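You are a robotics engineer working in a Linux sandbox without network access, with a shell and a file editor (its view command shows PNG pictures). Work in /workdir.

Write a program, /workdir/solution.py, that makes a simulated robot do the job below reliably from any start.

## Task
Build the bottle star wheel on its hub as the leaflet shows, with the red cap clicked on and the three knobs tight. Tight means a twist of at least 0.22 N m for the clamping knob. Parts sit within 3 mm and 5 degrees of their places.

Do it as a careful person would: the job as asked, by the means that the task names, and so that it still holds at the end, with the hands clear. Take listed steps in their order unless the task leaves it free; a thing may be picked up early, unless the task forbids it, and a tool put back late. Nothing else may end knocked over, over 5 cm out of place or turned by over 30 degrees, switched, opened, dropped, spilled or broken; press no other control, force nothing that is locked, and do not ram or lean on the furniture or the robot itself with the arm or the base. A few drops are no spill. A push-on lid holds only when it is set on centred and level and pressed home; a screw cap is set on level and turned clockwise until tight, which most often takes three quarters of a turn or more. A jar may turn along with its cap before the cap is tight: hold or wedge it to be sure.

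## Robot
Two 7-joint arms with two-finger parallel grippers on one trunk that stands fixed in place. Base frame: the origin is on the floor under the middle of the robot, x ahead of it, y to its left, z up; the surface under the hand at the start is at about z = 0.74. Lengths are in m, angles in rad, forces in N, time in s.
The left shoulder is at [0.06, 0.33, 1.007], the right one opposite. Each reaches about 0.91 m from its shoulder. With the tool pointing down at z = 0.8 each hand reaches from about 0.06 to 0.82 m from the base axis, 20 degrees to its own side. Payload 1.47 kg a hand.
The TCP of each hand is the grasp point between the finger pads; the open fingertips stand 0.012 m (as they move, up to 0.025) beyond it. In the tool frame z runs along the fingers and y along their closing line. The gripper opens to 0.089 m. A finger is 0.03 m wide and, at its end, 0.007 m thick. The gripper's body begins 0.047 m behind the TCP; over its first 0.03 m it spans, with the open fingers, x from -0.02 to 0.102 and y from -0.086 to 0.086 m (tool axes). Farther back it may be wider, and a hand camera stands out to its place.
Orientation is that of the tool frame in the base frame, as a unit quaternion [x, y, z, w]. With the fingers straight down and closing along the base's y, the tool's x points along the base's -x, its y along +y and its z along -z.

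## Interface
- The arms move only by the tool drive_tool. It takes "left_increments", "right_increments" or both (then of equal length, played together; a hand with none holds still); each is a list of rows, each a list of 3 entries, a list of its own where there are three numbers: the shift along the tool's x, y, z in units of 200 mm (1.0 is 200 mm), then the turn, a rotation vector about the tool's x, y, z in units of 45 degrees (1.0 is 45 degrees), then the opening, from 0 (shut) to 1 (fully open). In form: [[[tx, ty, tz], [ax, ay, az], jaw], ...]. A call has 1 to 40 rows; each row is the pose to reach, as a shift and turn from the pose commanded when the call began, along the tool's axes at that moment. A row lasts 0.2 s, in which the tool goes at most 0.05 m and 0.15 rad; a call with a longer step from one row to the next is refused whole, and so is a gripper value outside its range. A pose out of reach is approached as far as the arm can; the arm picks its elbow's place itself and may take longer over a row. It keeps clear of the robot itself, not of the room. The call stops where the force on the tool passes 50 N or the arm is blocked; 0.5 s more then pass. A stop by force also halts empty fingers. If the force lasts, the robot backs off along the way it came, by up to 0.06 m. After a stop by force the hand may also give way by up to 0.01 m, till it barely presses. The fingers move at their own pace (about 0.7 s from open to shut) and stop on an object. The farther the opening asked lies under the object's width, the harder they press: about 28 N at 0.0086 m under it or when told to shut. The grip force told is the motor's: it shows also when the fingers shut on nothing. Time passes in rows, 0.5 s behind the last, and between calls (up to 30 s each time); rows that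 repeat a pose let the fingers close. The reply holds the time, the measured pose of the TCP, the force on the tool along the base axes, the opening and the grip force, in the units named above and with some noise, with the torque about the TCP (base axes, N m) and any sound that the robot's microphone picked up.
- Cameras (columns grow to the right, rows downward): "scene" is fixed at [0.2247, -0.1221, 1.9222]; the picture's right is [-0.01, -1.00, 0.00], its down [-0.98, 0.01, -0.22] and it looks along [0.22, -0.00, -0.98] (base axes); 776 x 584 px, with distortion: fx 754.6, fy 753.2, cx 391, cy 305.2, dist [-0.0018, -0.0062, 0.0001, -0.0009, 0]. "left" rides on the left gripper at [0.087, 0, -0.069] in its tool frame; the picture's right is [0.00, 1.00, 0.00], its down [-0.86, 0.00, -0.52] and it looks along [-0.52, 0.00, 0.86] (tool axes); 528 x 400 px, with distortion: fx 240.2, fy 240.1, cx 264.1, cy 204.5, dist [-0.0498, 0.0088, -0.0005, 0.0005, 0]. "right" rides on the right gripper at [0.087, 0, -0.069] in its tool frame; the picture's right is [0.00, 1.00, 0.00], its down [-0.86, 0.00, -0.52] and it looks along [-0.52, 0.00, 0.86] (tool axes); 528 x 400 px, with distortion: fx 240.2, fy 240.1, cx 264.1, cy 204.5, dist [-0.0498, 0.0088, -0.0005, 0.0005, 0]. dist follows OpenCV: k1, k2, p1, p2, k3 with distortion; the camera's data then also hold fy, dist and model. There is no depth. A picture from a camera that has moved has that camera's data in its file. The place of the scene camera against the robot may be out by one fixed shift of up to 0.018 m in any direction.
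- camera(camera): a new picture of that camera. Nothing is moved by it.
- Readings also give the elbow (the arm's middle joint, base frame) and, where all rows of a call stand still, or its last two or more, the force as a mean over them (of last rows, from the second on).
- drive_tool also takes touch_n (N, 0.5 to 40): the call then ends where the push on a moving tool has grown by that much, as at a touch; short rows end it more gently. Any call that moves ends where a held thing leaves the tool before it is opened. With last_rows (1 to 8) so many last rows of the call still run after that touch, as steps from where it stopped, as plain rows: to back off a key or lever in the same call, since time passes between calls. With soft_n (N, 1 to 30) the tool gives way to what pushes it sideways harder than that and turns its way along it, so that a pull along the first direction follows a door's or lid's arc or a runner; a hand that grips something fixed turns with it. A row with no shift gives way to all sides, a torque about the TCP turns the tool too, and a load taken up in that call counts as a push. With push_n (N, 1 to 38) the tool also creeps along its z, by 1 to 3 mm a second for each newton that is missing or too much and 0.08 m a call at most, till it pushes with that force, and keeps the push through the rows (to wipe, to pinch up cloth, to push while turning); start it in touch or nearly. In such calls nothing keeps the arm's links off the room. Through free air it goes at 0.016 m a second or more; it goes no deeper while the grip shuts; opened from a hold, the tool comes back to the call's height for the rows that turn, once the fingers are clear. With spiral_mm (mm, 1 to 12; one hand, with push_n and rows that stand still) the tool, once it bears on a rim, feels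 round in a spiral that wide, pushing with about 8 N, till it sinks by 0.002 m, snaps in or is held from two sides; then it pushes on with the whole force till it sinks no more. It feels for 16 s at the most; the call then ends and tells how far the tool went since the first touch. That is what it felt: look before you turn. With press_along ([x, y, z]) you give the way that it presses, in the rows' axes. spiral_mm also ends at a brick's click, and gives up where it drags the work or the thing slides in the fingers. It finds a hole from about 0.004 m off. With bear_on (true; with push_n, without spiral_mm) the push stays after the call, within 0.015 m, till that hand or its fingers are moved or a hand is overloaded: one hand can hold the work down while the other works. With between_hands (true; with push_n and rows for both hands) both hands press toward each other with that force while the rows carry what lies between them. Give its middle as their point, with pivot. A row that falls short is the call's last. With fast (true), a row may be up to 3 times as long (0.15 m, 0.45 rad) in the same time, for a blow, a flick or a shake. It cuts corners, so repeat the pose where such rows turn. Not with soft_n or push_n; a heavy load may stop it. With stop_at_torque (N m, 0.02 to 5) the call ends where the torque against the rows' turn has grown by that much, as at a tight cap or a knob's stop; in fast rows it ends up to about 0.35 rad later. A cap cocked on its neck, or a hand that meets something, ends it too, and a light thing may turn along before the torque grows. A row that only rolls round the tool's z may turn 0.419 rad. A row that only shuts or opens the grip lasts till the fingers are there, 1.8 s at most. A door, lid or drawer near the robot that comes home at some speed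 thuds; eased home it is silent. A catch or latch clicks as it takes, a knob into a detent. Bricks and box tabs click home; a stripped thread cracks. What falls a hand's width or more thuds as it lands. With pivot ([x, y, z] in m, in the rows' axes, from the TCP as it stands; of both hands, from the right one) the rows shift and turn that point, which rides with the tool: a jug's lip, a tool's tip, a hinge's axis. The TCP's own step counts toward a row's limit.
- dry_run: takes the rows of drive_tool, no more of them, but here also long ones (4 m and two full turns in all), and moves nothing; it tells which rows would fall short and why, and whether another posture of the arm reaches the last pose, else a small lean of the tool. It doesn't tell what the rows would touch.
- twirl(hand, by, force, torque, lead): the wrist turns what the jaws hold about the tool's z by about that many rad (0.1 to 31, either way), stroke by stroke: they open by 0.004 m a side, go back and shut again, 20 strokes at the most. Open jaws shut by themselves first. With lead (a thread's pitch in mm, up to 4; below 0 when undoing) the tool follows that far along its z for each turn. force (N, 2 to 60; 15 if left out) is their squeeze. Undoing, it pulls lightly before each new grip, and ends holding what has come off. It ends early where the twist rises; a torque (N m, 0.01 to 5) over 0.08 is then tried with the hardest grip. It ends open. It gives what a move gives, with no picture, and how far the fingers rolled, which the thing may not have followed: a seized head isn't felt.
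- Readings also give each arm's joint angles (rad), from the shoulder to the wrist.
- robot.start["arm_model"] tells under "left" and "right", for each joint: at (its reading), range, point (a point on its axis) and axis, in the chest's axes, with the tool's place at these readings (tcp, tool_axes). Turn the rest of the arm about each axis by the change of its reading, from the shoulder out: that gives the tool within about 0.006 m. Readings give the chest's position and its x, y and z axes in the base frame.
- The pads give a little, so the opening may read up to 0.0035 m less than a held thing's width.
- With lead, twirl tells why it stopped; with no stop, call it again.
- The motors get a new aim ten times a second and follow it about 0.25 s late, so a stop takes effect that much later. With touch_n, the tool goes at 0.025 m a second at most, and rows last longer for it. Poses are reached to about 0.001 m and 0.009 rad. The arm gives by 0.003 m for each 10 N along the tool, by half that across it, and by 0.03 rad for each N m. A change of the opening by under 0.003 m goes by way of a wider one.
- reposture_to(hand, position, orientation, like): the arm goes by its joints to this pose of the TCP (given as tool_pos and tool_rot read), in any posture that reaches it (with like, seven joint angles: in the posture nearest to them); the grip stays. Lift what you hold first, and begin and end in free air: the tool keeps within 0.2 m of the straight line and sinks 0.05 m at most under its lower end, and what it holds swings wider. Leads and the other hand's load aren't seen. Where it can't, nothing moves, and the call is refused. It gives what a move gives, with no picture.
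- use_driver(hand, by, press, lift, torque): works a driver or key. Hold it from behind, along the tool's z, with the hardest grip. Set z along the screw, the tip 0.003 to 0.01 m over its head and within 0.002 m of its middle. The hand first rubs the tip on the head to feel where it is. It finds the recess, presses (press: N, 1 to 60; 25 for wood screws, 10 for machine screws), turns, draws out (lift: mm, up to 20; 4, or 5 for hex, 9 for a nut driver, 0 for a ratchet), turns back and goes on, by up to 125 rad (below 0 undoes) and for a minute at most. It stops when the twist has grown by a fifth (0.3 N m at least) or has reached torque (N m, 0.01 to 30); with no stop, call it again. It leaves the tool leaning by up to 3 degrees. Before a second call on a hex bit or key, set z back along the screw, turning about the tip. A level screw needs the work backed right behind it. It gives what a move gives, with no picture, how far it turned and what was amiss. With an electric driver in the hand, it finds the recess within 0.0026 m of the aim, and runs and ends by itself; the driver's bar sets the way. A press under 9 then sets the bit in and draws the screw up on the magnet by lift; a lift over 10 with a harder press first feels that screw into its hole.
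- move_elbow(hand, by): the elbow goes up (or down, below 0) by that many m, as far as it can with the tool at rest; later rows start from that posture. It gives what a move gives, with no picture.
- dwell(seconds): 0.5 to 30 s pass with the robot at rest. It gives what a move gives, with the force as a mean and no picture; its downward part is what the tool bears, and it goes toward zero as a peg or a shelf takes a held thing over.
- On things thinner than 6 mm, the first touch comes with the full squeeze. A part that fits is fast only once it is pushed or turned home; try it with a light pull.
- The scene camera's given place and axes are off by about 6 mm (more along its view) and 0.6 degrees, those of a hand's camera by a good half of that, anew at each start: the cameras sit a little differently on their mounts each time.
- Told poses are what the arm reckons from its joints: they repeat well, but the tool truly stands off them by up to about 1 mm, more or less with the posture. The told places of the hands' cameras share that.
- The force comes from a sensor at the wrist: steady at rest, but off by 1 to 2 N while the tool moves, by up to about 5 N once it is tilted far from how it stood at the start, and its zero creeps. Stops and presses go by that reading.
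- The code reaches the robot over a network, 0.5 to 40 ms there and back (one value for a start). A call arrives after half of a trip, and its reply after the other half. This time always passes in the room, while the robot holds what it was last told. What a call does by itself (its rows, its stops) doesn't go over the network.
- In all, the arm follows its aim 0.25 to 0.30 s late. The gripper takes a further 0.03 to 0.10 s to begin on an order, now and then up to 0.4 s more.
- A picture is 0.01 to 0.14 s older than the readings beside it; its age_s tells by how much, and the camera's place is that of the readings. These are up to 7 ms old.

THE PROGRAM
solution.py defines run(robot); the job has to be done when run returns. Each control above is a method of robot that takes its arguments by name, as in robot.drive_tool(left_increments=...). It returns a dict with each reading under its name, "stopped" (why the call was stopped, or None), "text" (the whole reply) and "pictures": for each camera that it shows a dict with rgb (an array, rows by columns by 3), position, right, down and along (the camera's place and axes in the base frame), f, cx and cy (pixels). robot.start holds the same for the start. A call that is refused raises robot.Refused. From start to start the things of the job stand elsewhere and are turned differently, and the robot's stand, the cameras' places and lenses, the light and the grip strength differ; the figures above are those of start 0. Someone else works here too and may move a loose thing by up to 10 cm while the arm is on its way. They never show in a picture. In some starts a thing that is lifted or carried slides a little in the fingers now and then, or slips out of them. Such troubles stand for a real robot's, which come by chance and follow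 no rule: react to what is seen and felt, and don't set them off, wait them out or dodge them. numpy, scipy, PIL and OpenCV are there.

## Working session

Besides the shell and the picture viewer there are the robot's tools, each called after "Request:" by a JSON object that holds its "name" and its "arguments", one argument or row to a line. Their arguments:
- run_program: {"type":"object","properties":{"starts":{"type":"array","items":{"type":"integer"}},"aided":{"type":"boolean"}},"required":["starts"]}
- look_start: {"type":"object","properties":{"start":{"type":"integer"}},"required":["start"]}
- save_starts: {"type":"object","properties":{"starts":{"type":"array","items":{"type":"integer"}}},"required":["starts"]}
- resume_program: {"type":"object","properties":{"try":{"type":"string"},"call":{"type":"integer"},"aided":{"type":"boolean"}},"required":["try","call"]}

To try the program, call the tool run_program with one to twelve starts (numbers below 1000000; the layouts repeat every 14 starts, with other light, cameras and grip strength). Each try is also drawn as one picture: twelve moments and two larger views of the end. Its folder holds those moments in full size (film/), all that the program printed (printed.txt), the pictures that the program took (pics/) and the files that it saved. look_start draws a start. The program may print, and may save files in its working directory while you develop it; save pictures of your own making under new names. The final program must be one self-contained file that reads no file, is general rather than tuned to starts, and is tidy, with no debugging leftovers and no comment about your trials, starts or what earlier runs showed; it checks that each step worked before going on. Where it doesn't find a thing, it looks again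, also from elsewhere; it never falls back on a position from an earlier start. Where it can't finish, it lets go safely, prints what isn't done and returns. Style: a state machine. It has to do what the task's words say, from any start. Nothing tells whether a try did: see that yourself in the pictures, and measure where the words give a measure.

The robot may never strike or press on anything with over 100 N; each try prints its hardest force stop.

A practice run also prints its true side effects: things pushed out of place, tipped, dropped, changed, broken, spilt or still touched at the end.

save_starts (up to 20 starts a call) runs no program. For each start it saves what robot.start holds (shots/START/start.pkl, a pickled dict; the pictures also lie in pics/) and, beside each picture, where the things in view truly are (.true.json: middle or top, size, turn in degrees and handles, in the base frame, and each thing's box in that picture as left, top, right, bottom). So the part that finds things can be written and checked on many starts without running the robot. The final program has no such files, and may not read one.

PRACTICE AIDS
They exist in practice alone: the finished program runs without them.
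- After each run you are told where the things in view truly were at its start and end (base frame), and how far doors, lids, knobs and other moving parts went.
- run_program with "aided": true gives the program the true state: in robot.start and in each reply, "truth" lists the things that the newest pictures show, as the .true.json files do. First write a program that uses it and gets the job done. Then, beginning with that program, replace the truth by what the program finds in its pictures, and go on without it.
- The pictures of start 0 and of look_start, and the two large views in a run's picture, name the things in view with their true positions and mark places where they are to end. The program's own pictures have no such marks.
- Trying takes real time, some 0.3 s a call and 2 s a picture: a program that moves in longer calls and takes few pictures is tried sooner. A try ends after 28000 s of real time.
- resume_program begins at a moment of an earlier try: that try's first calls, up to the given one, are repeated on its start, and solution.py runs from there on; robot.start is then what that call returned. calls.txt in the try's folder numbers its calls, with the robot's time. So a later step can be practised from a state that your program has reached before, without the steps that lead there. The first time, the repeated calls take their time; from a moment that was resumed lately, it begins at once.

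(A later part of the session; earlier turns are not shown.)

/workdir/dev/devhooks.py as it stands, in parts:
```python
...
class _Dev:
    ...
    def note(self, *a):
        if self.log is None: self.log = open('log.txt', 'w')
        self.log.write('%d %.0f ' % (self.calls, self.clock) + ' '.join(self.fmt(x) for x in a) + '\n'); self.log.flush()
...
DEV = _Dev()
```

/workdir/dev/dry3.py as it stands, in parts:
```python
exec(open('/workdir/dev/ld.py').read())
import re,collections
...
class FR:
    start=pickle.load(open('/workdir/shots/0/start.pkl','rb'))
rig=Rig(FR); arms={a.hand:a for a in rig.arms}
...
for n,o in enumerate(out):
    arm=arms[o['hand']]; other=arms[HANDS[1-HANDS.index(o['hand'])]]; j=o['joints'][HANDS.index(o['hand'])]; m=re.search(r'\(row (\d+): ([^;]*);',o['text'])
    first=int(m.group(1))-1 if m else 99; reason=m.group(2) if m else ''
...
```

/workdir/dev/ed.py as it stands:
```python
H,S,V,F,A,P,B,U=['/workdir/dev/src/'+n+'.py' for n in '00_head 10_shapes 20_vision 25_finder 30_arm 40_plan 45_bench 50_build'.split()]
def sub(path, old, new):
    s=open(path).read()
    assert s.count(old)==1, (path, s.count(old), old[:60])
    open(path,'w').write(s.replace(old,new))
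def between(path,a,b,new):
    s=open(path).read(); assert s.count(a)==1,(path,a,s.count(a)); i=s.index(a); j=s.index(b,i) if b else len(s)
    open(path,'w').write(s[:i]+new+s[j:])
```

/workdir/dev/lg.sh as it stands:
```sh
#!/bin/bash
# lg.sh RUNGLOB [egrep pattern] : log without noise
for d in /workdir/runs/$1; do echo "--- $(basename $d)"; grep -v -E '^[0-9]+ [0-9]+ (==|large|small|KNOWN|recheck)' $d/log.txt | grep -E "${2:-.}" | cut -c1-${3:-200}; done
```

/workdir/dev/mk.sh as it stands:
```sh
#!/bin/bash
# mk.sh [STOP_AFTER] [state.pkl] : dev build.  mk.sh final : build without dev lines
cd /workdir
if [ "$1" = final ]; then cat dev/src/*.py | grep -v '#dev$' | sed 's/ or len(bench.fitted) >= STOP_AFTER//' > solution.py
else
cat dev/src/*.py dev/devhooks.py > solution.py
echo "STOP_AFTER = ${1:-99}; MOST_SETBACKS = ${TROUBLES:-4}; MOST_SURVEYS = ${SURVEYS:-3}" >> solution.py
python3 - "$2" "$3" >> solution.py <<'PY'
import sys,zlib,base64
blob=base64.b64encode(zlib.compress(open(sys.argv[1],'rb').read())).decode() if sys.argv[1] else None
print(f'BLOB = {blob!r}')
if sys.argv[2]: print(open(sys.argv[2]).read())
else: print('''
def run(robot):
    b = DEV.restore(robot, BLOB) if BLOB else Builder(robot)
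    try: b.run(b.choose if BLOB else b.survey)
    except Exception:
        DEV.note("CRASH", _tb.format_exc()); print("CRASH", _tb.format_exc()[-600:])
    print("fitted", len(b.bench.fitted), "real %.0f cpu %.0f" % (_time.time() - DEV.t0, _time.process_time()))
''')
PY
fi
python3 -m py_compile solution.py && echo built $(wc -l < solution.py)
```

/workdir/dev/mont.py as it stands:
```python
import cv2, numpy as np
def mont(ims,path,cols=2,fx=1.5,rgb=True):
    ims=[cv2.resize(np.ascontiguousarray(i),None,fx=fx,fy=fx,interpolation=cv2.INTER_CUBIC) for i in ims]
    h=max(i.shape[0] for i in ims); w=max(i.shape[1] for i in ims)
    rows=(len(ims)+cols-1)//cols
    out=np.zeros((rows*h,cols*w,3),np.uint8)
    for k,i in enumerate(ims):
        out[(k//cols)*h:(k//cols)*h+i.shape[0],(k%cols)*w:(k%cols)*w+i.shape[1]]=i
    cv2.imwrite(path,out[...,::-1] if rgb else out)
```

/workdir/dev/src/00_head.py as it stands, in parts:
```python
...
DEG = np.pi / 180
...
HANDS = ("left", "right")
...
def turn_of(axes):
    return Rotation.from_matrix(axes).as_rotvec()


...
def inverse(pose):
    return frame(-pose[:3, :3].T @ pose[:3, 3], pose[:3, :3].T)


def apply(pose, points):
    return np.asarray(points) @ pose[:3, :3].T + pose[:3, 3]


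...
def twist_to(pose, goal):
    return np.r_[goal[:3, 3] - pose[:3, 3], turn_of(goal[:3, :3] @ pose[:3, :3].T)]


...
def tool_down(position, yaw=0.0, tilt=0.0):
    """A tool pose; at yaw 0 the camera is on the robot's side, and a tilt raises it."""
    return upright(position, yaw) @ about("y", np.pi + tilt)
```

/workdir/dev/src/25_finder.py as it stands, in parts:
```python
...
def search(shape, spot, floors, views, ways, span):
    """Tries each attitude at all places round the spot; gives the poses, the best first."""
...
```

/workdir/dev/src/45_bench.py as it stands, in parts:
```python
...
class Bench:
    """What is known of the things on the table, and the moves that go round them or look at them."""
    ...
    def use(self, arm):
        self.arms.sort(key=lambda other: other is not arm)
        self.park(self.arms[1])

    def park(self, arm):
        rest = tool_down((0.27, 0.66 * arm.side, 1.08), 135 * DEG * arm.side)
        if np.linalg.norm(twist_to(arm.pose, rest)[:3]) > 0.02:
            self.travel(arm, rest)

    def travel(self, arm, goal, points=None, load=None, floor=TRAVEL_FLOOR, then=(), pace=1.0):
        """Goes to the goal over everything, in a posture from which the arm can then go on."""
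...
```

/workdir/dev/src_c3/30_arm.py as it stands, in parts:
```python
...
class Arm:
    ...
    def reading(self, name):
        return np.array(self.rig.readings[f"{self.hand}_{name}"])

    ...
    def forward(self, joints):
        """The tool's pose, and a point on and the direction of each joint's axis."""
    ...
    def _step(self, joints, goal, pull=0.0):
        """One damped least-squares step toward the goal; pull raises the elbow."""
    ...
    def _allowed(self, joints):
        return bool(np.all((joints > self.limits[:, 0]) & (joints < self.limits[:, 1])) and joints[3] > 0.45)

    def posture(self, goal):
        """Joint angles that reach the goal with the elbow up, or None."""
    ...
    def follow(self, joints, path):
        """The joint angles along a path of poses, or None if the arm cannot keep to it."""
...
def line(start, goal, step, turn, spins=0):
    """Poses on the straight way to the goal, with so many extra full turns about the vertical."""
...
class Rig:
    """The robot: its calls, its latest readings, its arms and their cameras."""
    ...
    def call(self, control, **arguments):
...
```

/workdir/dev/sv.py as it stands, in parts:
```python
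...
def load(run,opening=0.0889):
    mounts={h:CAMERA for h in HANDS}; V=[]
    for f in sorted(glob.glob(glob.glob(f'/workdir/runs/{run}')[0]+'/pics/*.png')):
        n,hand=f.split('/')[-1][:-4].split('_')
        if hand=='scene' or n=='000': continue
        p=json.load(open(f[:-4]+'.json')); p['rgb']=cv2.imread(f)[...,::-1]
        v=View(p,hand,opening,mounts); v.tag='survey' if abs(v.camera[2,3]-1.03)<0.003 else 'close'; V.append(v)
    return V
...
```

```bash
cd /workdir; python3 - <<'E'
import cv2,numpy as np
a=cv2.imread('runs/021_start56/film/05_316s.png'); print(a.shape); h,w=a.shape[:2]
c=a[int(h*.02):int(h*.62),int(w*.25):int(w*.7)]; c=cv2.resize(c,None,fx=600/c.shape[0],fy=600/c.shape[0],interpolation=cv2.INTER_CUBIC)
b=cv2.imread('view/a.png'); b=cv2.resize(b,None,fx=1.5,fy=1.5)
cv2.imwrite('view/b.png',np.hstack([c,b]))
E
dev/lg.sh '021_start56' 'PLAN|swivel|lowered' 200 | head -24; grep -E '^(240|2[5-9][0-9]) [0-9]+ KNOWN' runs/021_start56/log.txt | cut -c1-100 | head -30
```

```text
(400, 640, 3)
--- 021_start56
137 267 PLAN right spacer [ 412. -120.9 738.9 2.9 0. ] -> [462. 4. 740. 2.9 0. ] table w 20 droop 0 tool [ 412. -120.9 773.9 -30. 180. ] tilt 0.0141
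154 293 PLAN right star plate [574.9 119.8 757.6 -52. 0. ] -> [ 529.7 -150.1 778.2 -60. 0. ] seat w 28 droop 55 tool [643.2 32.4 780.4 128. 180. ] tilt 0.00621
163 311   swivel 0.101 [ 0.04 -0.1 0.27 -0.92 0. -1.17] [0.6] op 28.1
280 521 PLAN right knob [ 704.4 -152.2 754.8 -85.4 90. ] -> [ 643.9 -300.4 754.7 -85.4 90. ] table w 15.6 droop 0 tool [ 692.2 -153.2 771.9 4.6 150. ] tilt 30
303 560 PLAN right knob [ 697. -154.1 756.3 -88.8 90. ] -> [ 613.6 -284.9 755. 31.2 90. ] table w 33 droop 0 tool [ 659.8 -154.8 771.6 1.2 165. ] tilt 15
327 606 PLAN right star plate [ 647.5 -26.3 746.2 -170.8 3.4] -> [ 529.7 -150.1 783.2 -180. 0. ] seat w 28 droop 0 tool [538.9 -43.3 769.7 9.2 176.6] tilt -2.99
336 627   swivel 1.39 [ 0.58 -0.16 -0.03 1.31 0. -2.33] [0.63] op 28.1
338 631   swivel 2.33 [ 0.02 -0.01 0.01 -0.77 0. -0.45] [0.64] op 28.1
340 638   swivel 2.63 [-0.02 0. -0.01 0.63 0. 0.74] [0.64] op 28.1
343 645   lowered [ 418.32 -149.77 801.04] F [ 1.2 -0.2 -1.8] Tq [0.02 0.19 0. ] op 28.1 27.9 None
347 648 PLAN right spacer [419.6 -41.9 739.3 -5.9 0. ] -> [ 571.7 -150.1 787.5 0. 0. ] seat w 20 droop 0 tool [419.6 -41.9 782.3 180. 180. ] tilt -0.00461
365 674 PLAN right spacer [418.9 -42.6 740.4 -13.2 0.5] -> [ 571.7 -150.1 787.5 0. 0. ] seat w 20 droop 0 tool [418.6 -42.5 783.4 15. 179.5] tilt 0.409
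383 702 PLAN right spacer [ 433.3 -279.4 740. -12. 0. ] -> [ 508.7 -113.7 787.5 0. 0. ] seat w 20 droop 0 tool [ 433.3 -279.4 783. -105. 180. ] tilt -0.00569
400 728 PLAN right spacer [462.2 3.7 739.6 6. 0. ] -> [ 508.7 -186.5 787.5 0. 0. ] seat w 20 droop 0 tool [462.2 3.7 782.6 90. 180. ] tilt -0.0021
421 759 PLAN right star plate [ 562.7 -515.2 753. 33.1 6.7] -> [ 529.7 -150.1 818. 60. 0. ] seat w 28 droop 55 tool [ 655.4 -457.3 782.9 -146.9 173.3] tilt -3.77
432 781   swivel 0.443 [ 0.26 -0.08 0.45 -2.42 0. -1.29] [0.61] op 28.1
434 786   swivel 0.538 [-0.02 -0.02 -0.04 0.68 0. 1.29] [0.6] op 28.1
436 794   swivel 5.48 [ 0.35 0.02 0.52 -0.58 0. -2.89] [0.67] op 28.1
442 801   lowered [586.22 -52.27 842.64] F [ 0. -3.3 0.7] Tq [-0.17 0.13 0.05] op 28.1 28.2 None
446 805 PLAN right pad [411.5 122. 740.3 61.1 0. ] -> [ 590.2 -115.1 775.5 30. 0. ] seat w 7.5 droop 0 tool [414.5 127.3 822.5 151.1 180. ] tilt 0.00371
465 835 PLAN right pad [294. 261.5 739.4 25.3 0. ] -> [529.6 -80.2 775.5 90. 0. ] seat w 7.5 droop 0 tool [299.5 264.1 821.7 115.3 180. ] tilt -0.00167
482 859 PLAN left pad [534.1 349.2 739.2 39.5 0. ] -> [ 469.1 -115.2 775.5 150. 0. ] seat w 7.5 droop 0 tool [538.7 353. 821.5 129.5 180. ] tilt -0.0127
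506 902 PLAN left pad [ 378.8 334. 739.4 -128.9 0. ] -> [ 469.1 -185.1 775.5 -150. 0. ] seat w 7.5 droop 0 tool [374.9 329.3 821.7 -38.9 180. ] tilt 0.0129
280 521 KNOWN hub [ 529.7 -150.1 740. 0. 0. ] 0.575
280 521 KNOWN star plate [647.7 -26.2 745.6 9.2 3.5] 0.755
280 521 KNOWN star plate [ 562.7 -515.2 753. 33.1 6.7] 0.773
280 521 KNOWN clamp disc [ 407.3 -549.6 740.5 74.4 0. ] 0.771
280 521 KNOWN rail [ 330. -165.6 739.9 -0. 0. ] 0.673
280 521 KNOWN tray [ 365.1 219.5 739.9 -180. 0. ] 0.653
280 521 KNOWN riser [574.8 120. 739.9 -1. 0. ] 0.809
280 521 KNOWN riser [ 575.1 -421.1 740. -0.4 0. ] 0.74
280 521 KNOWN pad [534.1 349.2 739.2 39.5 0. ] 0.657
280 521 KNOWN pad [ 378.8 334. 739.4 -128.9 0. ] 0.709
280 521 KNOWN pad [411.5 122. 740.3 61.1 0. ] 0.707
280 521 KNOWN pad [294. 261.5 739.4 25.3 0. ] 0.675
280 521 KNOWN washer [ 329.8 -120.1 757.4 0.6 0. ] 0.745
280 521 KNOWN washer [ 329.7 -173.1 757.5 -0.1 0. ] 0.691
280 521 KNOWN washer [329.8 -67. 758.1 -1.5 0. ] 0.747
280 521 KNOWN spacer [462.2 3.7 739.6 6. 0. ] 0.702
280 521 KNOWN spacer [419.6 -41.9 739.3 -5.9 0. ] 0.74
280 521 KNOWN spacer [ 433.3 -279.4 740. -12. 0. ] 0.727
280 521 KNOWN pad [338.1 104.6 748.8 -9.8 62.1] 0.733
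280 521 KNOWN pad [ 680. -274.8 753.7 82.8 90. ] 0.645
280 521 KNOWN red cap [ 297.2 -353.5 744.9 1.2 20. ] 0.853
280 521 KNOWN knob [ 516.1 -355. 781.5 137. 136.7] 0.562
280 521 KNOWN knob [ 521.5 -325.7 746.2 -145.3 70.4] 0.475
280 521 KNOWN knob [ 704.4 -152.2 754.8 -85.4 90. ] 0.439
```

View /workdir/view/b.png

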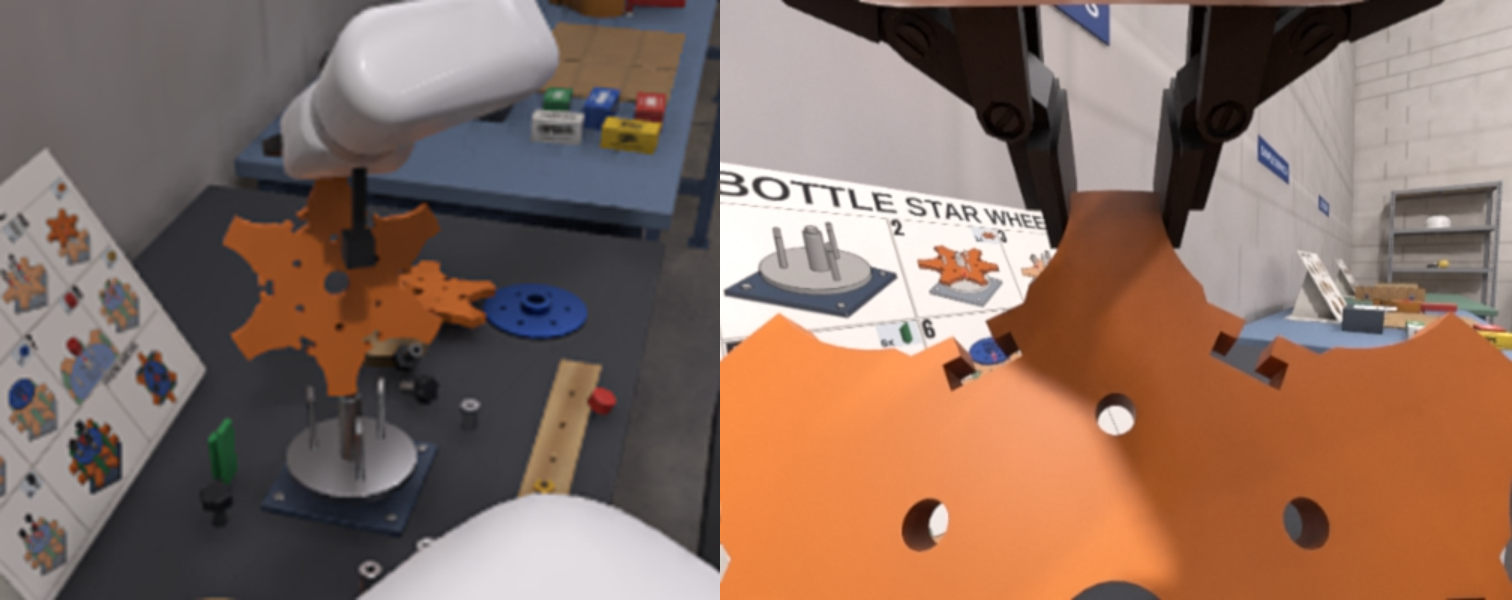

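```bash
cd /workdir
python3 - <<'E'
exec(open('/workdir/dev/ed.py').read())
sub(B,'(0.27, 0.66 * arm.side, 1.08), 135 * DEG','(0.26, 0.82 * arm.side, 1.08), 150 * DEG')
E
cat > dev/x_dry.py <<'E'
def run(robot):
    b = Bench(robot); rng = np.random.default_rng(1); out = []
    for arm in b.rig.arms:
        b.use(arm)
        for target, home, yaw0 in ((arm, 0.3, 40), (arm, 0.3, 170), (b.arms[1], 0.0, 0), (b.arms[1], 0.0, 130)):
            b.travel(arm, tool_down((0.4, home * arm.side, 0.95), yaw0 * DEG * arm.side))
            n = 0
            while n < 110:
                az = (rng.uniform(-65, 60) if target is arm else rng.uniform(-5, 75)) * DEG * arm.side
                z = rng.choice([rng.uniform(0.77, 0.85), rng.uniform(0.85, 1.02)])
                yaw, tilt = (yaw0 + rng.uniform(-100, 100)) * DEG * arm.side, rng.choice([0, rng.uniform(-45, 60)]) * DEG
                a, c = (tool_down(np.r_[target.shoulder[:2] + r * np.array([np.cos(az), np.sin(az)]), z], yaw, tilt) for r in (0.36, 0.08))
                path = line(arm.aim, a, 0.01, 0.04); path = [path[k] for k in np.linspace(0, len(path) - 1, 13)[1:].round().astype(int)] + line(a, c, 0.01001, 1)
                if arm.follow(arm.joints, path[:18]) is None: continue
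                steps = [inverse(arm.aim) @ pose for pose in path]
                rows = [[(s[:3, 3] / 0.2).tolist(), (turn_of(s[:3, :3]) / (45 * DEG)).tolist(), 0.6] for s in steps]
                try: r = robot.dry_run(**{f"{arm.hand}_increments": rows}); text = r["text"]
                except robot.Refused as e: text = "REFUSED " + str(e); r = {}
                out.append(dict(hand=arm.hand, joints=[a.joints for a in b.rig.arms], path=path, text=text)); n += 1
            _pickle.dump((out, {k: robot.start[k] for k in ('arm_model', 'chest position', 'chest axes')}), open("dry.pkl", "wb"))
E
dev/mk.sh 99 "" dev/x_dry.py
```

```text
built 2289
```

Request:
{"name": "run_program", "arguments": {
  "starts": [0],
  "aided": true
}}

```text
start 0: the program ran to its end; ended at 97 s after 896 calls; force stops 0; side effects: none; picture: runs/023_start0/film.png
truly, at the start (base frame, m): star plate middle [0.575, 0.12, 0.764], turned -82.0 degrees; star plate middle [0.563, -0.515, 0.759], turned 3.0 degrees; pocket pad middle [0.294, 0.261, 0.775], turned 25.0 degrees; pocket pad middle [0.412, 0.122, 0.775], turned 61.0 degrees; pocket pad middle [0.662, -0.117, 0.775], turned -179.0 degrees; pocket pad middle [0.379, 0.335, 0.775], turned -129.0 degrees; pocket pad middle [0.534, 0.349, 0.775], turned 40.0 degrees; pocket pad middle [0.338, 0.136, 0.764], turned -10.0 degrees; spacer middle [0.412, -0.121, 0.755], turned 177.0 degrees; brass washer middle [0.33, -0.067, 0.759], turned -90.0 degrees; spacer middle [0.433, -0.279, 0.755], turned 146.0 degrees; brass washer middle [0.33, -0.12, 0.759], turned -90.0 degrees; spacer middle [0.42, -0.042, 0.755], turned -51.0 degrees; brass washer middle [0.33, -0.173, 0.759], turned -90.0 degrees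; clamp disc middle [0.408, -0.548, 0.75], turned -76.0 degrees; clamping knob middle [0.638, -0.048, 0.76], turned -178.0 degrees
truly, at the end (base frame, m): star plate middle [0.575, 0.12, 0.764], turned -82.0 degrees; star plate middle [0.563, -0.515, 0.759], turned 3.0 degrees; pocket pad middle [0.294, 0.261, 0.775], turned 25.0 degrees; pocket pad middle [0.412, 0.122, 0.775], turned 61.0 degrees; pocket pad middle [0.662, -0.117, 0.775], turned -179.0 degrees; pocket pad middle [0.379, 0.335, 0.775], turned -129.0 degrees; pocket pad middle [0.534, 0.349, 0.775], turned 40.0 degrees; pocket pad middle [0.338, 0.136, 0.764], turned -10.0 degrees; spacer middle [0.412, -0.121, 0.755], turned 177.0 degrees; brass washer middle [0.33, -0.067, 0.759], turned -90.0 degrees; spacer middle [0.433, -0.279, 0.755], turned 146.0 degrees; brass washer middle [0.33, -0.12, 0.759], turned -90.0 degrees; spacer middle [0.42, -0.042, 0.755], turned -51.0 degrees; brass washer middle [0.33, -0.173, 0.759], turned -90.0 degrees; clamp disc middle [0.408, -0.548, 0.75], turned -76.0 degrees; clamping knob middle [0.638, -0.048, 0.76], turned -178.0 degrees
```

```bash
cd /workdir; cat > dev/dry4.py <<'E'
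exec(open('/workdir/dev/ld.py').read())
import re,collections
out,st=pickle.load(open(f'/workdir/runs/023_start0/dry.pkl','rb'))
class FR:
    start=pickle.load(open('/workdir/shots/0/start.pkl','rb'))
rig=Rig(FR); arms={a.hand:a for a in rig.arms}
rows=[]; why=collections.Counter()
for n,o in enumerate(out):
    arm=arms[o['hand']]; other=arms[HANDS[1-HANDS.index(o['hand'])]]; j=o['joints'][HANDS.index(o['hand'])]; m=re.search(r'\(row (\d+): ([^;]*);',o['text'])
    first=int(m.group(1))-1 if m else 99; reason=m.group(2) if m else o['text'][:20]
    for k,g in enumerate(o['path']):
        for _ in range(3): j,e=arm._step(j,g)
        if e>0.003 or not arm._allowed(j) or j[5]<0.3: why['mine first '+('e' if e>.003 else 'j6' if j[5]<.3 else 'lim')]+=1; break
        if k==first:
            P=apply(g,[(0,0,0),(0,0,-.11),(0,0,-.247),(0.089,0,-.08),(0,.06,-.08),(0,-.06,-.08)])
            a=arm if np.linalg.norm((g[:3,3]-arm.shoulder)[:2])<np.linalg.norm((g[:3,3]-other.shoulder)[:2]) else other
            rows.append((reason,a is arm,np.linalg.norm((P-a.shoulder)[:,:2],axis=1)*1e3,g[2,3],np.degrees(np.arctan2(g[2,0],-g[2,2])),j.copy(),k,o['hand'],np.degrees(np.arctan2(*(g[:2,3]-a.shoulder[:2])[::-1]))*arm.side)); why[reason,a is arm]+=1; break
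print(why)
for own in (True,False):
    F=[r for r in rows if r[1]==own]
    key=lambda r:min(r[2][0]+20,r[2][1],r[2][2],r[2][3]+45)
    F.sort(key=lambda r:-key(r)); print('own' if own else 'other',len(F),np.percentile([key(r) for r in F],[0,25,50,75,90,100]))
    for r in F[:16]: print('  ',r[7][0],r[0][-14:],r[2].round(),'z %.2f tilt %.0f az %.0f'%(r[3],r[4],r[8]),r[5],r[6])
    print('  vertical low:',np.sort([r[2][0] for r in F if abs(r[4])<1 and r[3]<0.9 and r[2][3]>r[2][0]]).round())
E
python3 dev/dry4.py
```

```text
Counter({('the arm would meet the other arm', False): 377, 'mine first lim': 284, ("the arm would meet the robot's body", True): 150, 'mine first j6': 37, ("the arm would meet the robot's body", False): 28})
own 150 [ 30.   110.   120.   137.53 148.91 167.44]
   l e robot's body [160. 167. 235. 157. 102. 219.] z 0.96 tilt 58 az 38 [-0.72 -1.25 -1.01  2.9   0.05  1.52 -1.76] 31
   r e robot's body [150. 166. 221. 190. 216. 103.] z 0.89 tilt -42 az -9 [ 0.18 -1.11  0.94  3.    0.14  1.37 -1.23] 32
   l e robot's body [140. 158. 216. 185.  96. 207.] z 0.98 tilt -41 az -29 [ 0.65 -1.13  0.6   2.82 -0.14  1.66 -1.21] 33
   l e robot's body [160. 156. 196. 170.  94. 214.] z 0.96 tilt -43 az 54 [-0.3  -1.07  0.29  2.91 -0.4   1.64 -1.08] 31
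   r e robot's body [150. 156. 225. 146. 208.  91.] z 0.98 tilt 58 az 30 [-1.19 -0.89 -0.47  2.85  0.43  1.76 -2.23] 32
   l e robot's body [150. 153. 171. 182.  92. 211.] z 0.92 tilt -22 az 25 [-0.03 -1.22  0.14  2.99 -0.22  1.51 -1.16] 32
   l e robot's body [130. 159. 243. 131.  97. 202.] z 0.88 tilt 56 az -59 [ 0.29 -0.49 -0.27  2.92  0.38  1.54 -2.69] 34
   r e robot's body [150. 150. 150. 178. 210.  90.] z 0.96 tilt -0 az -5 [-0.31 -1.35  0.24  2.87  0.23  1.61 -1.85] 32
   r e robot's body [150. 150. 150. 162. 209.  91.] z 0.94 tilt -0 az 59 [-1.05 -1.33  0.02  2.96  0.02  1.51 -1.75] 32
   r e robot's body [150. 150. 150. 171. 210.  90.] z 0.91 tilt -0 az -44 [ 0.27 -1.45  0.4   3.01  0.4   1.56 -2.05] 32
   l e robot's body [130. 150. 196. 188.  92. 198.] z 0.91 tilt -31 az -13 [ 0.5  -1.09  0.43  2.99 -0.07  1.52 -0.98] 34
   r e robot's body [150. 150. 168. 164.  89. 208.] z 0.96 tilt 25 az -32 [-0.04 -1.8   0.76  2.88  0.46  1.74  0.91] 32
   r e robot's body [160. 149. 170. 161. 210.  90.] z 0.94 tilt -34 az 47 [-0.58 -1.39  0.54  3.01 -0.06  1.48 -1.58] 31
   r e robot's body [160. 149. 178. 161. 209.  89.] z 0.94 tilt -39 az -7 [ 0.26 -1.49  0.76  3.02  0.08  1.48 -1.69] 31
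   l e robot's body [140. 149. 167. 141.  92. 203.] z 0.93 tilt 16 az -19 [ 0.12 -1.25 -0.15  2.96  0.1   1.54 -2.04] 33
   r e robot's body [150. 149. 157. 170. 208.  89.] z 0.92 tilt 17 az -5 [-0.48 -1.3   0.08  3.    0.35  1.56 -2.  ] 32
  vertical low: []
other 405 [ 87.29 140.   162.55 180.   192.15 220.  ]
   l  the other arm [220. 220. 220. 225. 161. 279.] z 0.97 tilt -0 az 33 [ 0.85  0.37  0.47  1.6  -0.17  1.22  0.22] 25
   l  the other arm [220. 220. 220. 228. 160. 280.] z 1.00 tilt -0 az 26 [ 0.9   0.47  0.45  1.38 -0.2   1.34  0.13] 25
   l  the other arm [220. 220. 220. 227. 161. 280.] z 0.92 tilt -0 az 28 [ 0.88  0.47  0.44  1.59 -0.21  1.13  0.17] 25
   r  the other arm [220. 220. 220. 222. 161. 279.] z 0.97 tilt -0 az 33 [ 0.98  0.36  0.31  1.6  -0.12  1.2  -2.65] 25
   l  the other arm [220. 218. 222. 237. 158. 278.] z 1.02 tilt 17 az 21 [ 0.85  0.28  0.45  1.65 -0.22  0.95  0.3 ] 25
   r  the other arm [220. 215. 225. 233. 275. 155.] z 0.98 tilt 27 az 12 [ 1.06  0.31  0.2   1.81 -0.19  0.57  0.23] 25
   r  the other arm [200. 211. 232. 194. 265. 153.] z 0.99 tilt 18 az 21 [ 0.98  0.27  0.3   1.74 -0.02  0.83 -0.19] 27
   l  the other arm [190. 213. 252. 178. 158. 259.] z 0.94 tilt 26 az 14 [ 0.97  0.36  0.29  1.83  0.2   0.57 -0.64] 28
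   l  the other arm [210. 210. 210. 246. 152. 269.] z 0.95 tilt -0 az 17 [ 0.98  0.62  0.4   1.27 -0.24  1.3   0.33] 26
   r  the other arm [210. 210. 210. 243. 269. 151.] z 0.98 tilt -0 az 46 [ 0.98  0.2   0.34  1.77 -0.07  1.19  0.76] 26
   r  the other arm [190. 210. 260. 189. 148. 259.] z 0.91 tilt 39 az 59 [ 0.95  0.59  0.29  1.47  0.32  1.6  -2.4 ] 28
   l  the other arm [190. 208. 242. 184. 149. 258.] z 0.91 tilt 27 az 4 [ 0.79  0.55  0.53  1.72 -0.07  0.53 -0.5 ] 28
   r  the other arm [190. 206. 230. 259. 254. 155.] z 1.00 tilt -16 az 42 [1.02 0.43 0.26 1.37 0.11 1.52 0.9 ] 28
   l  the other arm [210. 207. 203. 196. 153. 265.] z 0.96 tilt -5 az 29 [ 1.02  0.51  0.33  1.38 -0.17  1.36 -0.09] 26
   l  the other arm [220. 236. 255. 158. 211. 264.] z 0.92 tilt 9 az 39 [ 0.81  0.25  0.43  1.93  0.    0.86 -0.74] 25
   l  the other arm [200. 202. 216. 209. 142. 261.] z 0.96 tilt 21 az 43 [ 0.72  0.08  0.64  2.09 -0.36  0.71  0.8 ] 27
  vertical low: [130. 130. 130. 140. 140. 140. 140. 140. 140. 150. 150. 150. 150. 160. 160. 160. 160. 160. 160. 160. 160. 160. 170. 170. 170. 170. 170. 170. 170. 170. 170. 170. 170. 170. 170.
 170. 170. 170. 170. 180. 180. 180. 180. 180. 180. 180. 180. 180. 180. 180. 180. 190.]
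```

```bash
cd /workdir; cat > dev/dry5.py <<'E'
exec(open('/workdir/dev/ld.py').read())
import re,collections
class FR:
    start=pickle.load(open('/workdir/shots/0/start.pkl','rb'))
rig=Rig(FR); arms={a.hand:a for a in rig.arms}
rows=[]
for run in ('022','023'):
  out,st=pickle.load(open(f'/workdir/runs/{run}_start0/dry.pkl','rb'))
  for n,o in enumerate(out):
    arm=arms[o['hand']]; other=arms[HANDS[1-HANDS.index(o['hand'])]]; j=o['joints'][HANDS.index(o['hand'])]; m=re.search(r'\(row (\d+): ([^;]*);',o['text'])
    first=int(m.group(1))-1 if m else 99; reason=m.group(2) if m else ''
    T0=arm.forward(j)[0]
    for k,g in enumerate(o['path']):
        for _ in range(3): j,e=arm._step(j,g)
        if e>0.003 or not arm._allowed(j) or j[5]<0.3 or np.linalg.norm(turn_of(T0[:3,:3].T@g[:3,:3]))>2.9 or abs(j[2])>1.3: break
        if k==first:
            P=apply(g,[(0,0,0),(0,0,-.247),(0.089,0,-.08),(0,.06,-.08),(0,-.06,-.08)])
            a=arm if np.linalg.norm((g[:3,3]-arm.shoulder)[:2])<np.linalg.norm((g[:3,3]-other.shoulder)[:2]) else other
            if run=='023' or a is arm: rows.append((reason,a is arm,np.linalg.norm((P-a.shoulder)[:,:2],axis=1)*1e3,g[2,3],np.degrees(np.arctan2(g[2,0],-g[2,2])),j.copy(),k,o['hand']))
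            break
for own in (True,False):
    F=[r for r in rows if r[1]==own]
    key=lambda r:min(r[2]-[25,50,0,0,0])
    F.sort(key=lambda r:-key(r)); print('own' if own else 'other',len(F),np.percentile([key(r) for r in F],[0,25,50,75,90,100]))
    for r in F[:7]: print('  ',r[7][0],r[0][-14:],r[2].round(),'z %.2f tilt %.0f'%(r[3],r[4]),r[5],r[6])
E
python3 dev/dry5.py
```

```text
own 172 [-20.    60.    74.03  85.    90.62  97.01]
   l e robot's body [130. 243. 131.  97. 202.] z 0.88 tilt 56 [ 0.29 -0.49 -0.27  2.92  0.38  1.54 -2.69] 34
   l e robot's body [140. 216. 185.  96. 207.] z 0.98 tilt -41 [ 0.65 -1.13  0.6   2.82 -0.14  1.66 -1.21] 33
   r e robot's body [120. 222. 118. 193.  95.] z 0.94 tilt 42 [-1.2  -0.97 -0.53  2.87  0.13  1.67 -2.26] 35
   l e robot's body [120. 227. 119.  95. 194.] z 0.80 tilt 45 [ 0.42 -0.32 -0.13  3.03  0.42  1.14 -2.85] 35
   r e robot's body [120. 161.  96. 180.  97.] z 0.96 tilt 13 [-0.09 -1.25  0.16  2.83  0.25  1.77 -2.71] 35
   l e robot's body [120. 238. 121.  96. 195.] z 0.86 tilt 51 [-0.52 -0.59 -0.73  2.97  0.14  1.38 -2.53] 35
   l e robot's body [120. 257. 125. 104. 198.] z 0.84 tilt 58 [-0.46 -0.31 -0.89  2.9   0.25  1.34 -2.74] 35
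other 404 [ 37.29  90.76 112.6  130.   145.   161.27]
   r  the other arm [220. 220. 222. 161. 279.] z 0.97 tilt -0 [ 0.98  0.36  0.31  1.6  -0.12  1.2  -2.65] 25
   l  the other arm [220. 220. 225. 161. 279.] z 0.97 tilt -0 [ 0.85  0.37  0.47  1.6  -0.17  1.22  0.22] 25
   l  the other arm [220. 220. 227. 161. 280.] z 0.92 tilt -0 [ 0.88  0.47  0.44  1.59 -0.21  1.13  0.17] 25
   l  the other arm [220. 220. 228. 160. 280.] z 1.00 tilt -0 [ 0.9   0.47  0.45  1.38 -0.2   1.34  0.13] 25
   l  the other arm [220. 222. 237. 158. 278.] z 1.02 tilt 17 [ 0.85  0.28  0.45  1.65 -0.22  0.95  0.3 ] 25
   l  the other arm [220. 255. 158. 211. 264.] z 0.92 tilt 9 [ 0.81  0.25  0.43  1.93  0.    0.86 -0.74] 25
   l  the other arm [190. 252. 178. 158. 259.] z 0.94 tilt 26 [ 0.97  0.36  0.29  1.83  0.2   0.57 -0.64] 28
```

```bash
cd /workdir; cat > dev/x_elb.py <<'E'
def run(robot):
    global ELBOW_DRIFT
    ELBOW_DRIFT = 9
    b = Bench(robot); rng = np.random.default_rng(2)
    for arm in b.rig.arms:
        b.use(arm)
        for n in range(14):
            while True:
                goal = tool_down((rng.uniform(0.25, 0.6), rng.uniform(-0.25, 0.7) * arm.side, rng.uniform(0.98, 1.05)), rng.uniform(-30, 260) * DEG * arm.side, rng.choice([0, rng.uniform(-25, 45)]) * DEG)
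                if arm.posture(goal) is not None and arm.posture(goal)[5] > 0.4: break
            try: b.travel(arm, goal)
            except Trouble as t: DEV.note("trouble", t)
            before, pose, clock, t0, el = arm.joints, arm.pose, b.rig.readings["clock"], _time.time(), arm.reading("elbow")[2]
            try: stopped = b.rig.call("move_elbow", hand=arm.hand, by=0.3)
            except Trouble as t: stopped = t
            DEV.note("ELB", before, "->", arm.joints, "nominal", arm.posture(goal)[[0, 2, 6]], "rise %.0f" % (1e3 * (arm.reading("elbow")[2] - el)), "moved %.1f" % (1e3 * np.linalg.norm(twist_to(pose, arm.pose)[:3])), "%.1f s real %.1f" % (b.rig.readings["clock"] - clock, _time.time() - t0), stopped)
            arm.aim = arm.pose
E
dev/mk.sh 99 "" dev/x_elb.py
```

```text
built 2286
```

Request:
{"name": "run_program", "arguments": {
  "starts": [0],
  "aided": true
}}

```text
start 0: the program ran to its end; ended at 154 s after 58 calls; force stops 0; side effects: none; picture: runs/024_start0/film.png
truly, at the start (base frame, m): star plate middle [0.575, 0.12, 0.764], turned -82.0 degrees; star plate middle [0.563, -0.515, 0.759], turned 3.0 degrees; pocket pad middle [0.294, 0.261, 0.775], turned 25.0 degrees; pocket pad middle [0.412, 0.122, 0.775], turned 61.0 degrees; pocket pad middle [0.662, -0.117, 0.775], turned -179.0 degrees; pocket pad middle [0.379, 0.335, 0.775], turned -129.0 degrees; pocket pad middle [0.534, 0.349, 0.775], turned 40.0 degrees; pocket pad middle [0.338, 0.136, 0.764], turned -10.0 degrees; spacer middle [0.412, -0.121, 0.755], turned 177.0 degrees; brass washer middle [0.33, -0.067, 0.759], turned -90.0 degrees; spacer middle [0.433, -0.279, 0.755], turned 146.0 degrees; brass washer middle [0.33,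 -0.12, 0.759], turned -90.0 degrees; spacer middle [0.42, -0.042, 0.755], turned -51.0 degrees; brass washer middle [0.33, -0.173, 0.759], turned -90.0 degrees; clamp disc middle [0.408, -0.548, 0.75], turned -76.0 degrees; clamping knob middle [0.638, -0.048, 0.76], turned -178.0 degrees
truly, at the end (base frame, m): star plate middle [0.575, 0.12, 0.764], turned -82.0 degrees; star plate middle [0.563, -0.515, 0.759], turned 3.0 degrees; pocket pad middle [0.294, 0.261, 0.775], turned 25.0 degrees; pocket pad middle [0.412, 0.122, 0.775], turned 61.0 degrees; pocket pad middle [0.662, -0.117, 0.775], turned -179.0 degrees; pocket pad middle [0.379, 0.335, 0.775], turned -129.0 degrees; pocket pad middle [0.534, 0.349, 0.775], turned 40.0 degrees; pocket pad middle [0.338, 0.136, 0.764], turned -10.0 degrees; spacer middle [0.412, -0.121, 0.755], turned 177.0 degrees; brass washer middle [0.33, -0.067, 0.759], turned -90.0 degrees; spacer middle [0.433, -0.279, 0.755], turned 146.0 degrees; brass washer middle [0.33, -0.12, 0.759], turned -90.0 degrees; spacer middle [0.42, -0.042, 0.755], turned -51.0 degrees; brass washer middle [0.33, -0.173, 0.759], turned -90.0 degrees; clamp disc middle [0.408, -0.548, 0.75], turned -76.0 degrees; clamping knob middle [0.638, -0.048, 0.76], turned -178.0 degrees
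```

```bash
cd /workdir; cut -c1-230 runs/024_start0/log.txt | grep -v TEXT | head -40; grep TEXT runs/024_start0/log.txt | cut -c1-200 | head -3
```

```text
3 8 ELB [ 0.56 -0.04 0.14 1.87 0.18 1.56 -2.53] -> [ 0.56 -0.05 0.14 1.87 0.18 1.56 -2.53] nominal [ 0.7 0.01 -2.52] rise 0 moved 0.2 0.9 s real 0.5 None
5 14 ELB [ 0.82 0.27 0.42 1.69 -0.34 1.06 1.02] -> [ 0.82 0.27 0.42 1.69 -0.34 1.06 1.02] nominal [ 1.19 -0.01 0.94] rise 0 moved 0.1 0.9 s real 1.0 None
7 18 ELB [ 0.78 -0.84 -0.29 2.59 0.06 1.18 -0.98] -> [ 0.68 -0.82 -0.22 2.59 0.13 1.19 -1.05] nominal [ 0.38 0.01 -1.24] rise 4 moved 0.3 1.0 s real 0.7 None
9 21 ELB [ 0.8 0.01 -0.44 1.97 0.21 1.18 -1.63] -> [ 0.8 0. -0.44 1.97 0.21 1.17 -1.63] nominal [ 0.36 0.01 -1.63] rise 0 moved 0.1 0.9 s real 1.0 None
11 28 ELB [ 0.27 0.1 -0.56 1.87 -0.05 1.08 0.75] -> [ 0.27 0.1 -0.56 1.87 -0.05 1.08 0.75] nominal [-0.26 -0. 0.79] rise 0 moved 0.4 0.9 s real 1.1 None
13 33 ELB [ 1.05 0.36 0.29 1.52 -0.43 1.51 2.21] -> [ 1.05 0.36 0.29 1.52 -0.43 1.51 2.21] nominal [ 1.29 -0.01 2.16] rise 0 moved 0.1 0.9 s real 1.0 None
15 38 ELB [ 0.56 0.04 -0.64 1.88 0.03 1.23 -1.14] -> [ 0.56 0.04 -0.64 1.88 0.03 1.23 -1.14] nominal [-0.07 0. -1.12] rise 0 moved 0.2 0.8 s real 0.7 None
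17 42 ELB [ 0.15 -0.38 -0.73 2.2 -0.28 1.07 0.09] -> [-0.05 -0.33 -0.55 2.21 -0.18 1.05 0.01] nominal [-0.67 0. -0.15] rise 5 moved 0.3 1.1 s real 0.7 None
19 49 ELB [ 0.69 0. -0.04 1.95 -0.33 1.11 -1.78] -> [ 0.69 0. -0.04 1.95 -0.33 1.11 -1.78] nominal [ 0.67 -0.01 -1.78] rise 0 moved 0.3 0.8 s real 0.9 None
21 56 ELB [ 0.52 -0.07 -0.18 1.9 -0.01 1.31 0.9 ] -> [ 0.52 -0.07 -0.19 1.9 -0.01 1.31 0.9 ] nominal [0.32 0. 0.89] rise 0 moved 0.5 0.9 s real 0.9 None
23 61 ELB [ 0.39 0.19 -0.3 1.63 -0.14 1.33 -1.48] -> [ 0.39 0.19 -0.3 1.63 -0.14 1.33 -1.48] nominal [ 0.12 -0.01 -1.44] rise 0 moved 0.1 0.9 s real 1.0 None
25 70 ELB [-0.08 -0.8 0.08 2.63 0.06 1.31 2.68] -> [-0.08 -0.8 0.08 2.63 0.06 1.31 2.68] nominal [0.03 0. 2.74] rise 0 moved 0.1 0.9 s real 1.0 None
27 77 ELB [ 0.95 -0.76 -0.27 2.51 -0.18 1.38 0.27] -> [ 0.78 -0.73 -0.14 2.52 -0.09 1.36 0.17] nominal [0.6 0. 0.07] rise 4 moved 0.5 1.1 s real 1.1 None
29 81 ELB [ 1.19 -0.83 -1.18 2.35 -0.14 0.77 -1.02] -> [ 0.61 -0.35 -0.74 2.32 0.61 0.9 -1.58] nominal [-0.24 0.02 -1.75] rise 75 moved 0.3 1.6 s real 1.1 None
32 91 ELB [ 1.12 -1.27 -0.78 2.41 -0.77 1.81 -2.83] -> [ 0.83 -1.04 -0.71 2.44 -0.6 1.6 -3.05] nominal [-0.27 -0. 2.56] rise 62 moved 0.1 1.1 s real 1.1 None
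33 95    MISS [-1.83 -0.62 3.67 6.7 -4.8 3.82] [ 1.04 0.33 0.16 1.38 -0.05 1.43 -0.21] clock: 95.4|left_tool_pos: [0.2624, 0.8215, 1.0806]|left_tool_rot: [0.965, -0.262, 0.0, 0.0]|left_contact_force: [-0.4, 0.0, 0.0]|left_wrist_to
34 96 ELB [ 1.04 0.33 0.16 1.38 -0.05 1.43 -0.21] -> [ 1.04 0.33 0.16 1.37 -0.05 1.43 -0.22] nominal [ 1.16 -0. -0.25] rise 0 moved 0.5 0.9 s real 0.9 None
36 100 ELB [ 0.74 -0.5 -0.16 2.4 -0.07 1.34 0.07] -> [ 0.74 -0.51 -0.16 2.39 -0.07 1.34 0.07] nominal [ 0.55 -0. -0.01] rise -1 moved 0.3 0.9 s real 0.6 None
38 104 ELB [ 0.83 0.6 -0.07 1.32 0.08 0.71 -0.08] -> [ 0.83 0.6 -0.07 1.32 0.08 0.71 -0.08] nominal [ 0.78 0. -0.05] rise 1 moved 0.3 0.9 s real 1.0 None
40 108 ELB [ 1.31 -0.31 -0.02 2.39 -0.8 0.83 1.5 ] -> [ 1.31 -0.31 -0.02 2.39 -0.8 0.83 1.5 ] nominal [ 1.31 -0.01 1.49] rise 0 moved 0.4 0.9 s real 0.7 None
42 113 ELB [ 1.17 -1.7 -0.93 2.51 -0.72 1.63 -0.69] -> [-0.11 -0.68 -0.29 2.56 0.37 1.34 -1.84] nominal [-0.47 0. -2. ] rise 266 moved 0.3 2.0 s real 1.6 None
44 119 ELB [-1.26 -0.52 0.82 2.33 0.18 0.97 0.72] -> [-0.94 -0.4 0.56 2.33 -0.03 0.96 0.88] nominal [-0.3 -0.01 1.1 ] rise 15 moved 0.3 1.1 s real 1.1 None
46 126 ELB [ 0.38 0.89 0.92 0.89 -0.76 1.17 0.23] -> [ 0.69 0.74 0.18 0.93 -0.13 1.04 0.01] nominal [ 0.79 0. -0.05] rise 23 moved 0.5 1.5 s real 0.8 None
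48 128 ELB [ 0.21 0.06 0.45 2.06 0.54 0.64 -1.04] -> [ 0.21 0.06 0.45 2.06 0.54 0.64 -1.03] nominal [ 0.64 0.02 -1.05] rise 0 moved 0.4 0.9 s real 0.4 None
50 134 ELB [-0.42 0.51 -0.18 1.26 0.09 1.37 -1.01] -> [-0.42 0.51 -0.18 1.27 0.09 1.37 -1.01] nominal [-0.54 -0. -0.96] rise 0 moved 0.1 0.8 s real 0.7 None
51 139    MISS [ 4.34 0.37 -2.4 -2.56 1.21 -7.65] [ 0.71 0.82 0.33 0.74 -0.24 1.61 0.26] clock: 139.1|left_tool_pos: [0.2629, 0.8213, 1.0808]|left_tool_rot: [0.965, -0.262, 0.0, 0.0]|left_contact_force: [0.2, 0.3, 0.0]|left_wrist_
52 140 ELB [ 0.71 0.82 0.33 0.74 -0.24 1.61 0.26] -> [ 0.71 0.82 0.33 0.74 -0.24 1.61 0.26] nominal [0.85 0. 0.17] rise -0 moved 0.4 0.9 s real 0.3 None
54 144 ELB [ 0.09 0.45 0.56 1.5 -0. 1.14 -1.1 ] -> [ 0.09 0.45 0.56 1.5 -0. 1.14 -1.09] nominal [ 0.52 0.01 -1.25] rise 0 moved 0.1 0.9 s real 0.8 None
56 150 ELB [-0.2 0.2 0.03 1.61 -0. 1.33 1.08] -> [-0.2 0.2 0.03 1.62 -0. 1.33 1.08] nominal [-0.18 -0. 1.08] rise 0 moved 0.1 0.8 s real 0.3 None
58 154 ELB [ 0.21 -0.1 0.49 1.97 0.04 1.26 1.84] -> [ 0.21 -0.1 0.49 1.97 0.04 1.26 1.84] nominal [ 0.72 -0. 1.88] rise 0 moved 0.2 0.8 s real 0.9 None
3 8     TEXT move_elbow ['left hand out of reach, approached as far as the arm can: row 1'] ['left hand out of reach, approached as far as the arm can', 'truth']
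5 14     TEXT move_elbow ['left hand out of reach, approached as far as the arm can: row 1'] ['left hand out of reach, approached as far as the arm can', 'truth']
7 18     TEXT move_elbow ['left hand out of reach, approached as far as the arm can: row 1'] ['left hand out of reach, approached as far as the arm can', 'truth']
```

```bash
cd /workdir; grep -E '^(33|51) ' runs/024_start0/log.txt | cut -c1-130;  for r in runs/02[01]_*; do grep -h -E 'TEXT drive_tool' $r/log.txt | grep -v 'stops so far' | sed -E 's/^[0-9]+ [0-9]+ +//; s/[0-9]+/#/g' | cut -c1-140; done | sort | uniq -c | sort -rn | head -12; grep -h MISS runs/02[01]_*/log.txt | cut -c1-90 | awk '{print $3,$4,$5,$6,$7,$8}' | head -40 | column -c 200
```

```text
33 95    MISS [-1.83 -0.62 3.67 6.7 -4.8 3.82] [ 1.04 0.33 0.16 1.38 -0.05 1.43 -0.21] clock: 95.4|left_tool_pos: [0.2624, 0.8215,
51 139    MISS [ 4.34 0.37 -2.4 -2.56 1.21 -7.65] [ 0.71 0.82 0.33 0.74 -0.24 1.61 0.26] clock: 139.1|left_tool_pos: [0.2629, 0.82
     12 TEXT drive_tool ['right hand out of reach, approached as far as the arm can: row # (row #: the arm would meet the other arm; short by #.# m 
      9 TEXT drive_tool ['right hand out of reach, approached as far as the arm can: row # (row #: the arm is stretched; short by #.# m and #.# rad)
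      8 TEXT drive_tool ['left hand out of reach, approached as far as the arm can: row # (row #: the arm is stretched; short by #.# m and #.# rad)'
      7 TEXT drive_tool ['heard: snap'] ['heard']
      2 TEXT drive_tool ['the right tool went since the first touch: [-#.#, -#.#, -#.#]'] ['the right tool went since the first touch']
      1 TEXT drive_tool ['the right tool went since the first touch: [-#.#, #.#, #.#]'] ['the right tool went since the first touch']
      1 TEXT drive_tool ['the right tool went since the first touch: [#.#, -#.#, -#.#]'] ['the right tool went since the first touch']
      1 TEXT drive_tool ['the right tool went since the first touch: [#.#, #.#, -#.#]'] ['the right tool went since the first touch']
      1 TEXT drive_tool ['the right tool went since the first touch: [#.#, #.#, #.#]'] ['the right tool went since the first touch']
      1 TEXT drive_tool ['left hand out of reach, approached as far as the arm can: row # (row #: the arm would meet the other arm; short by #.# m abash: column: command not found
```

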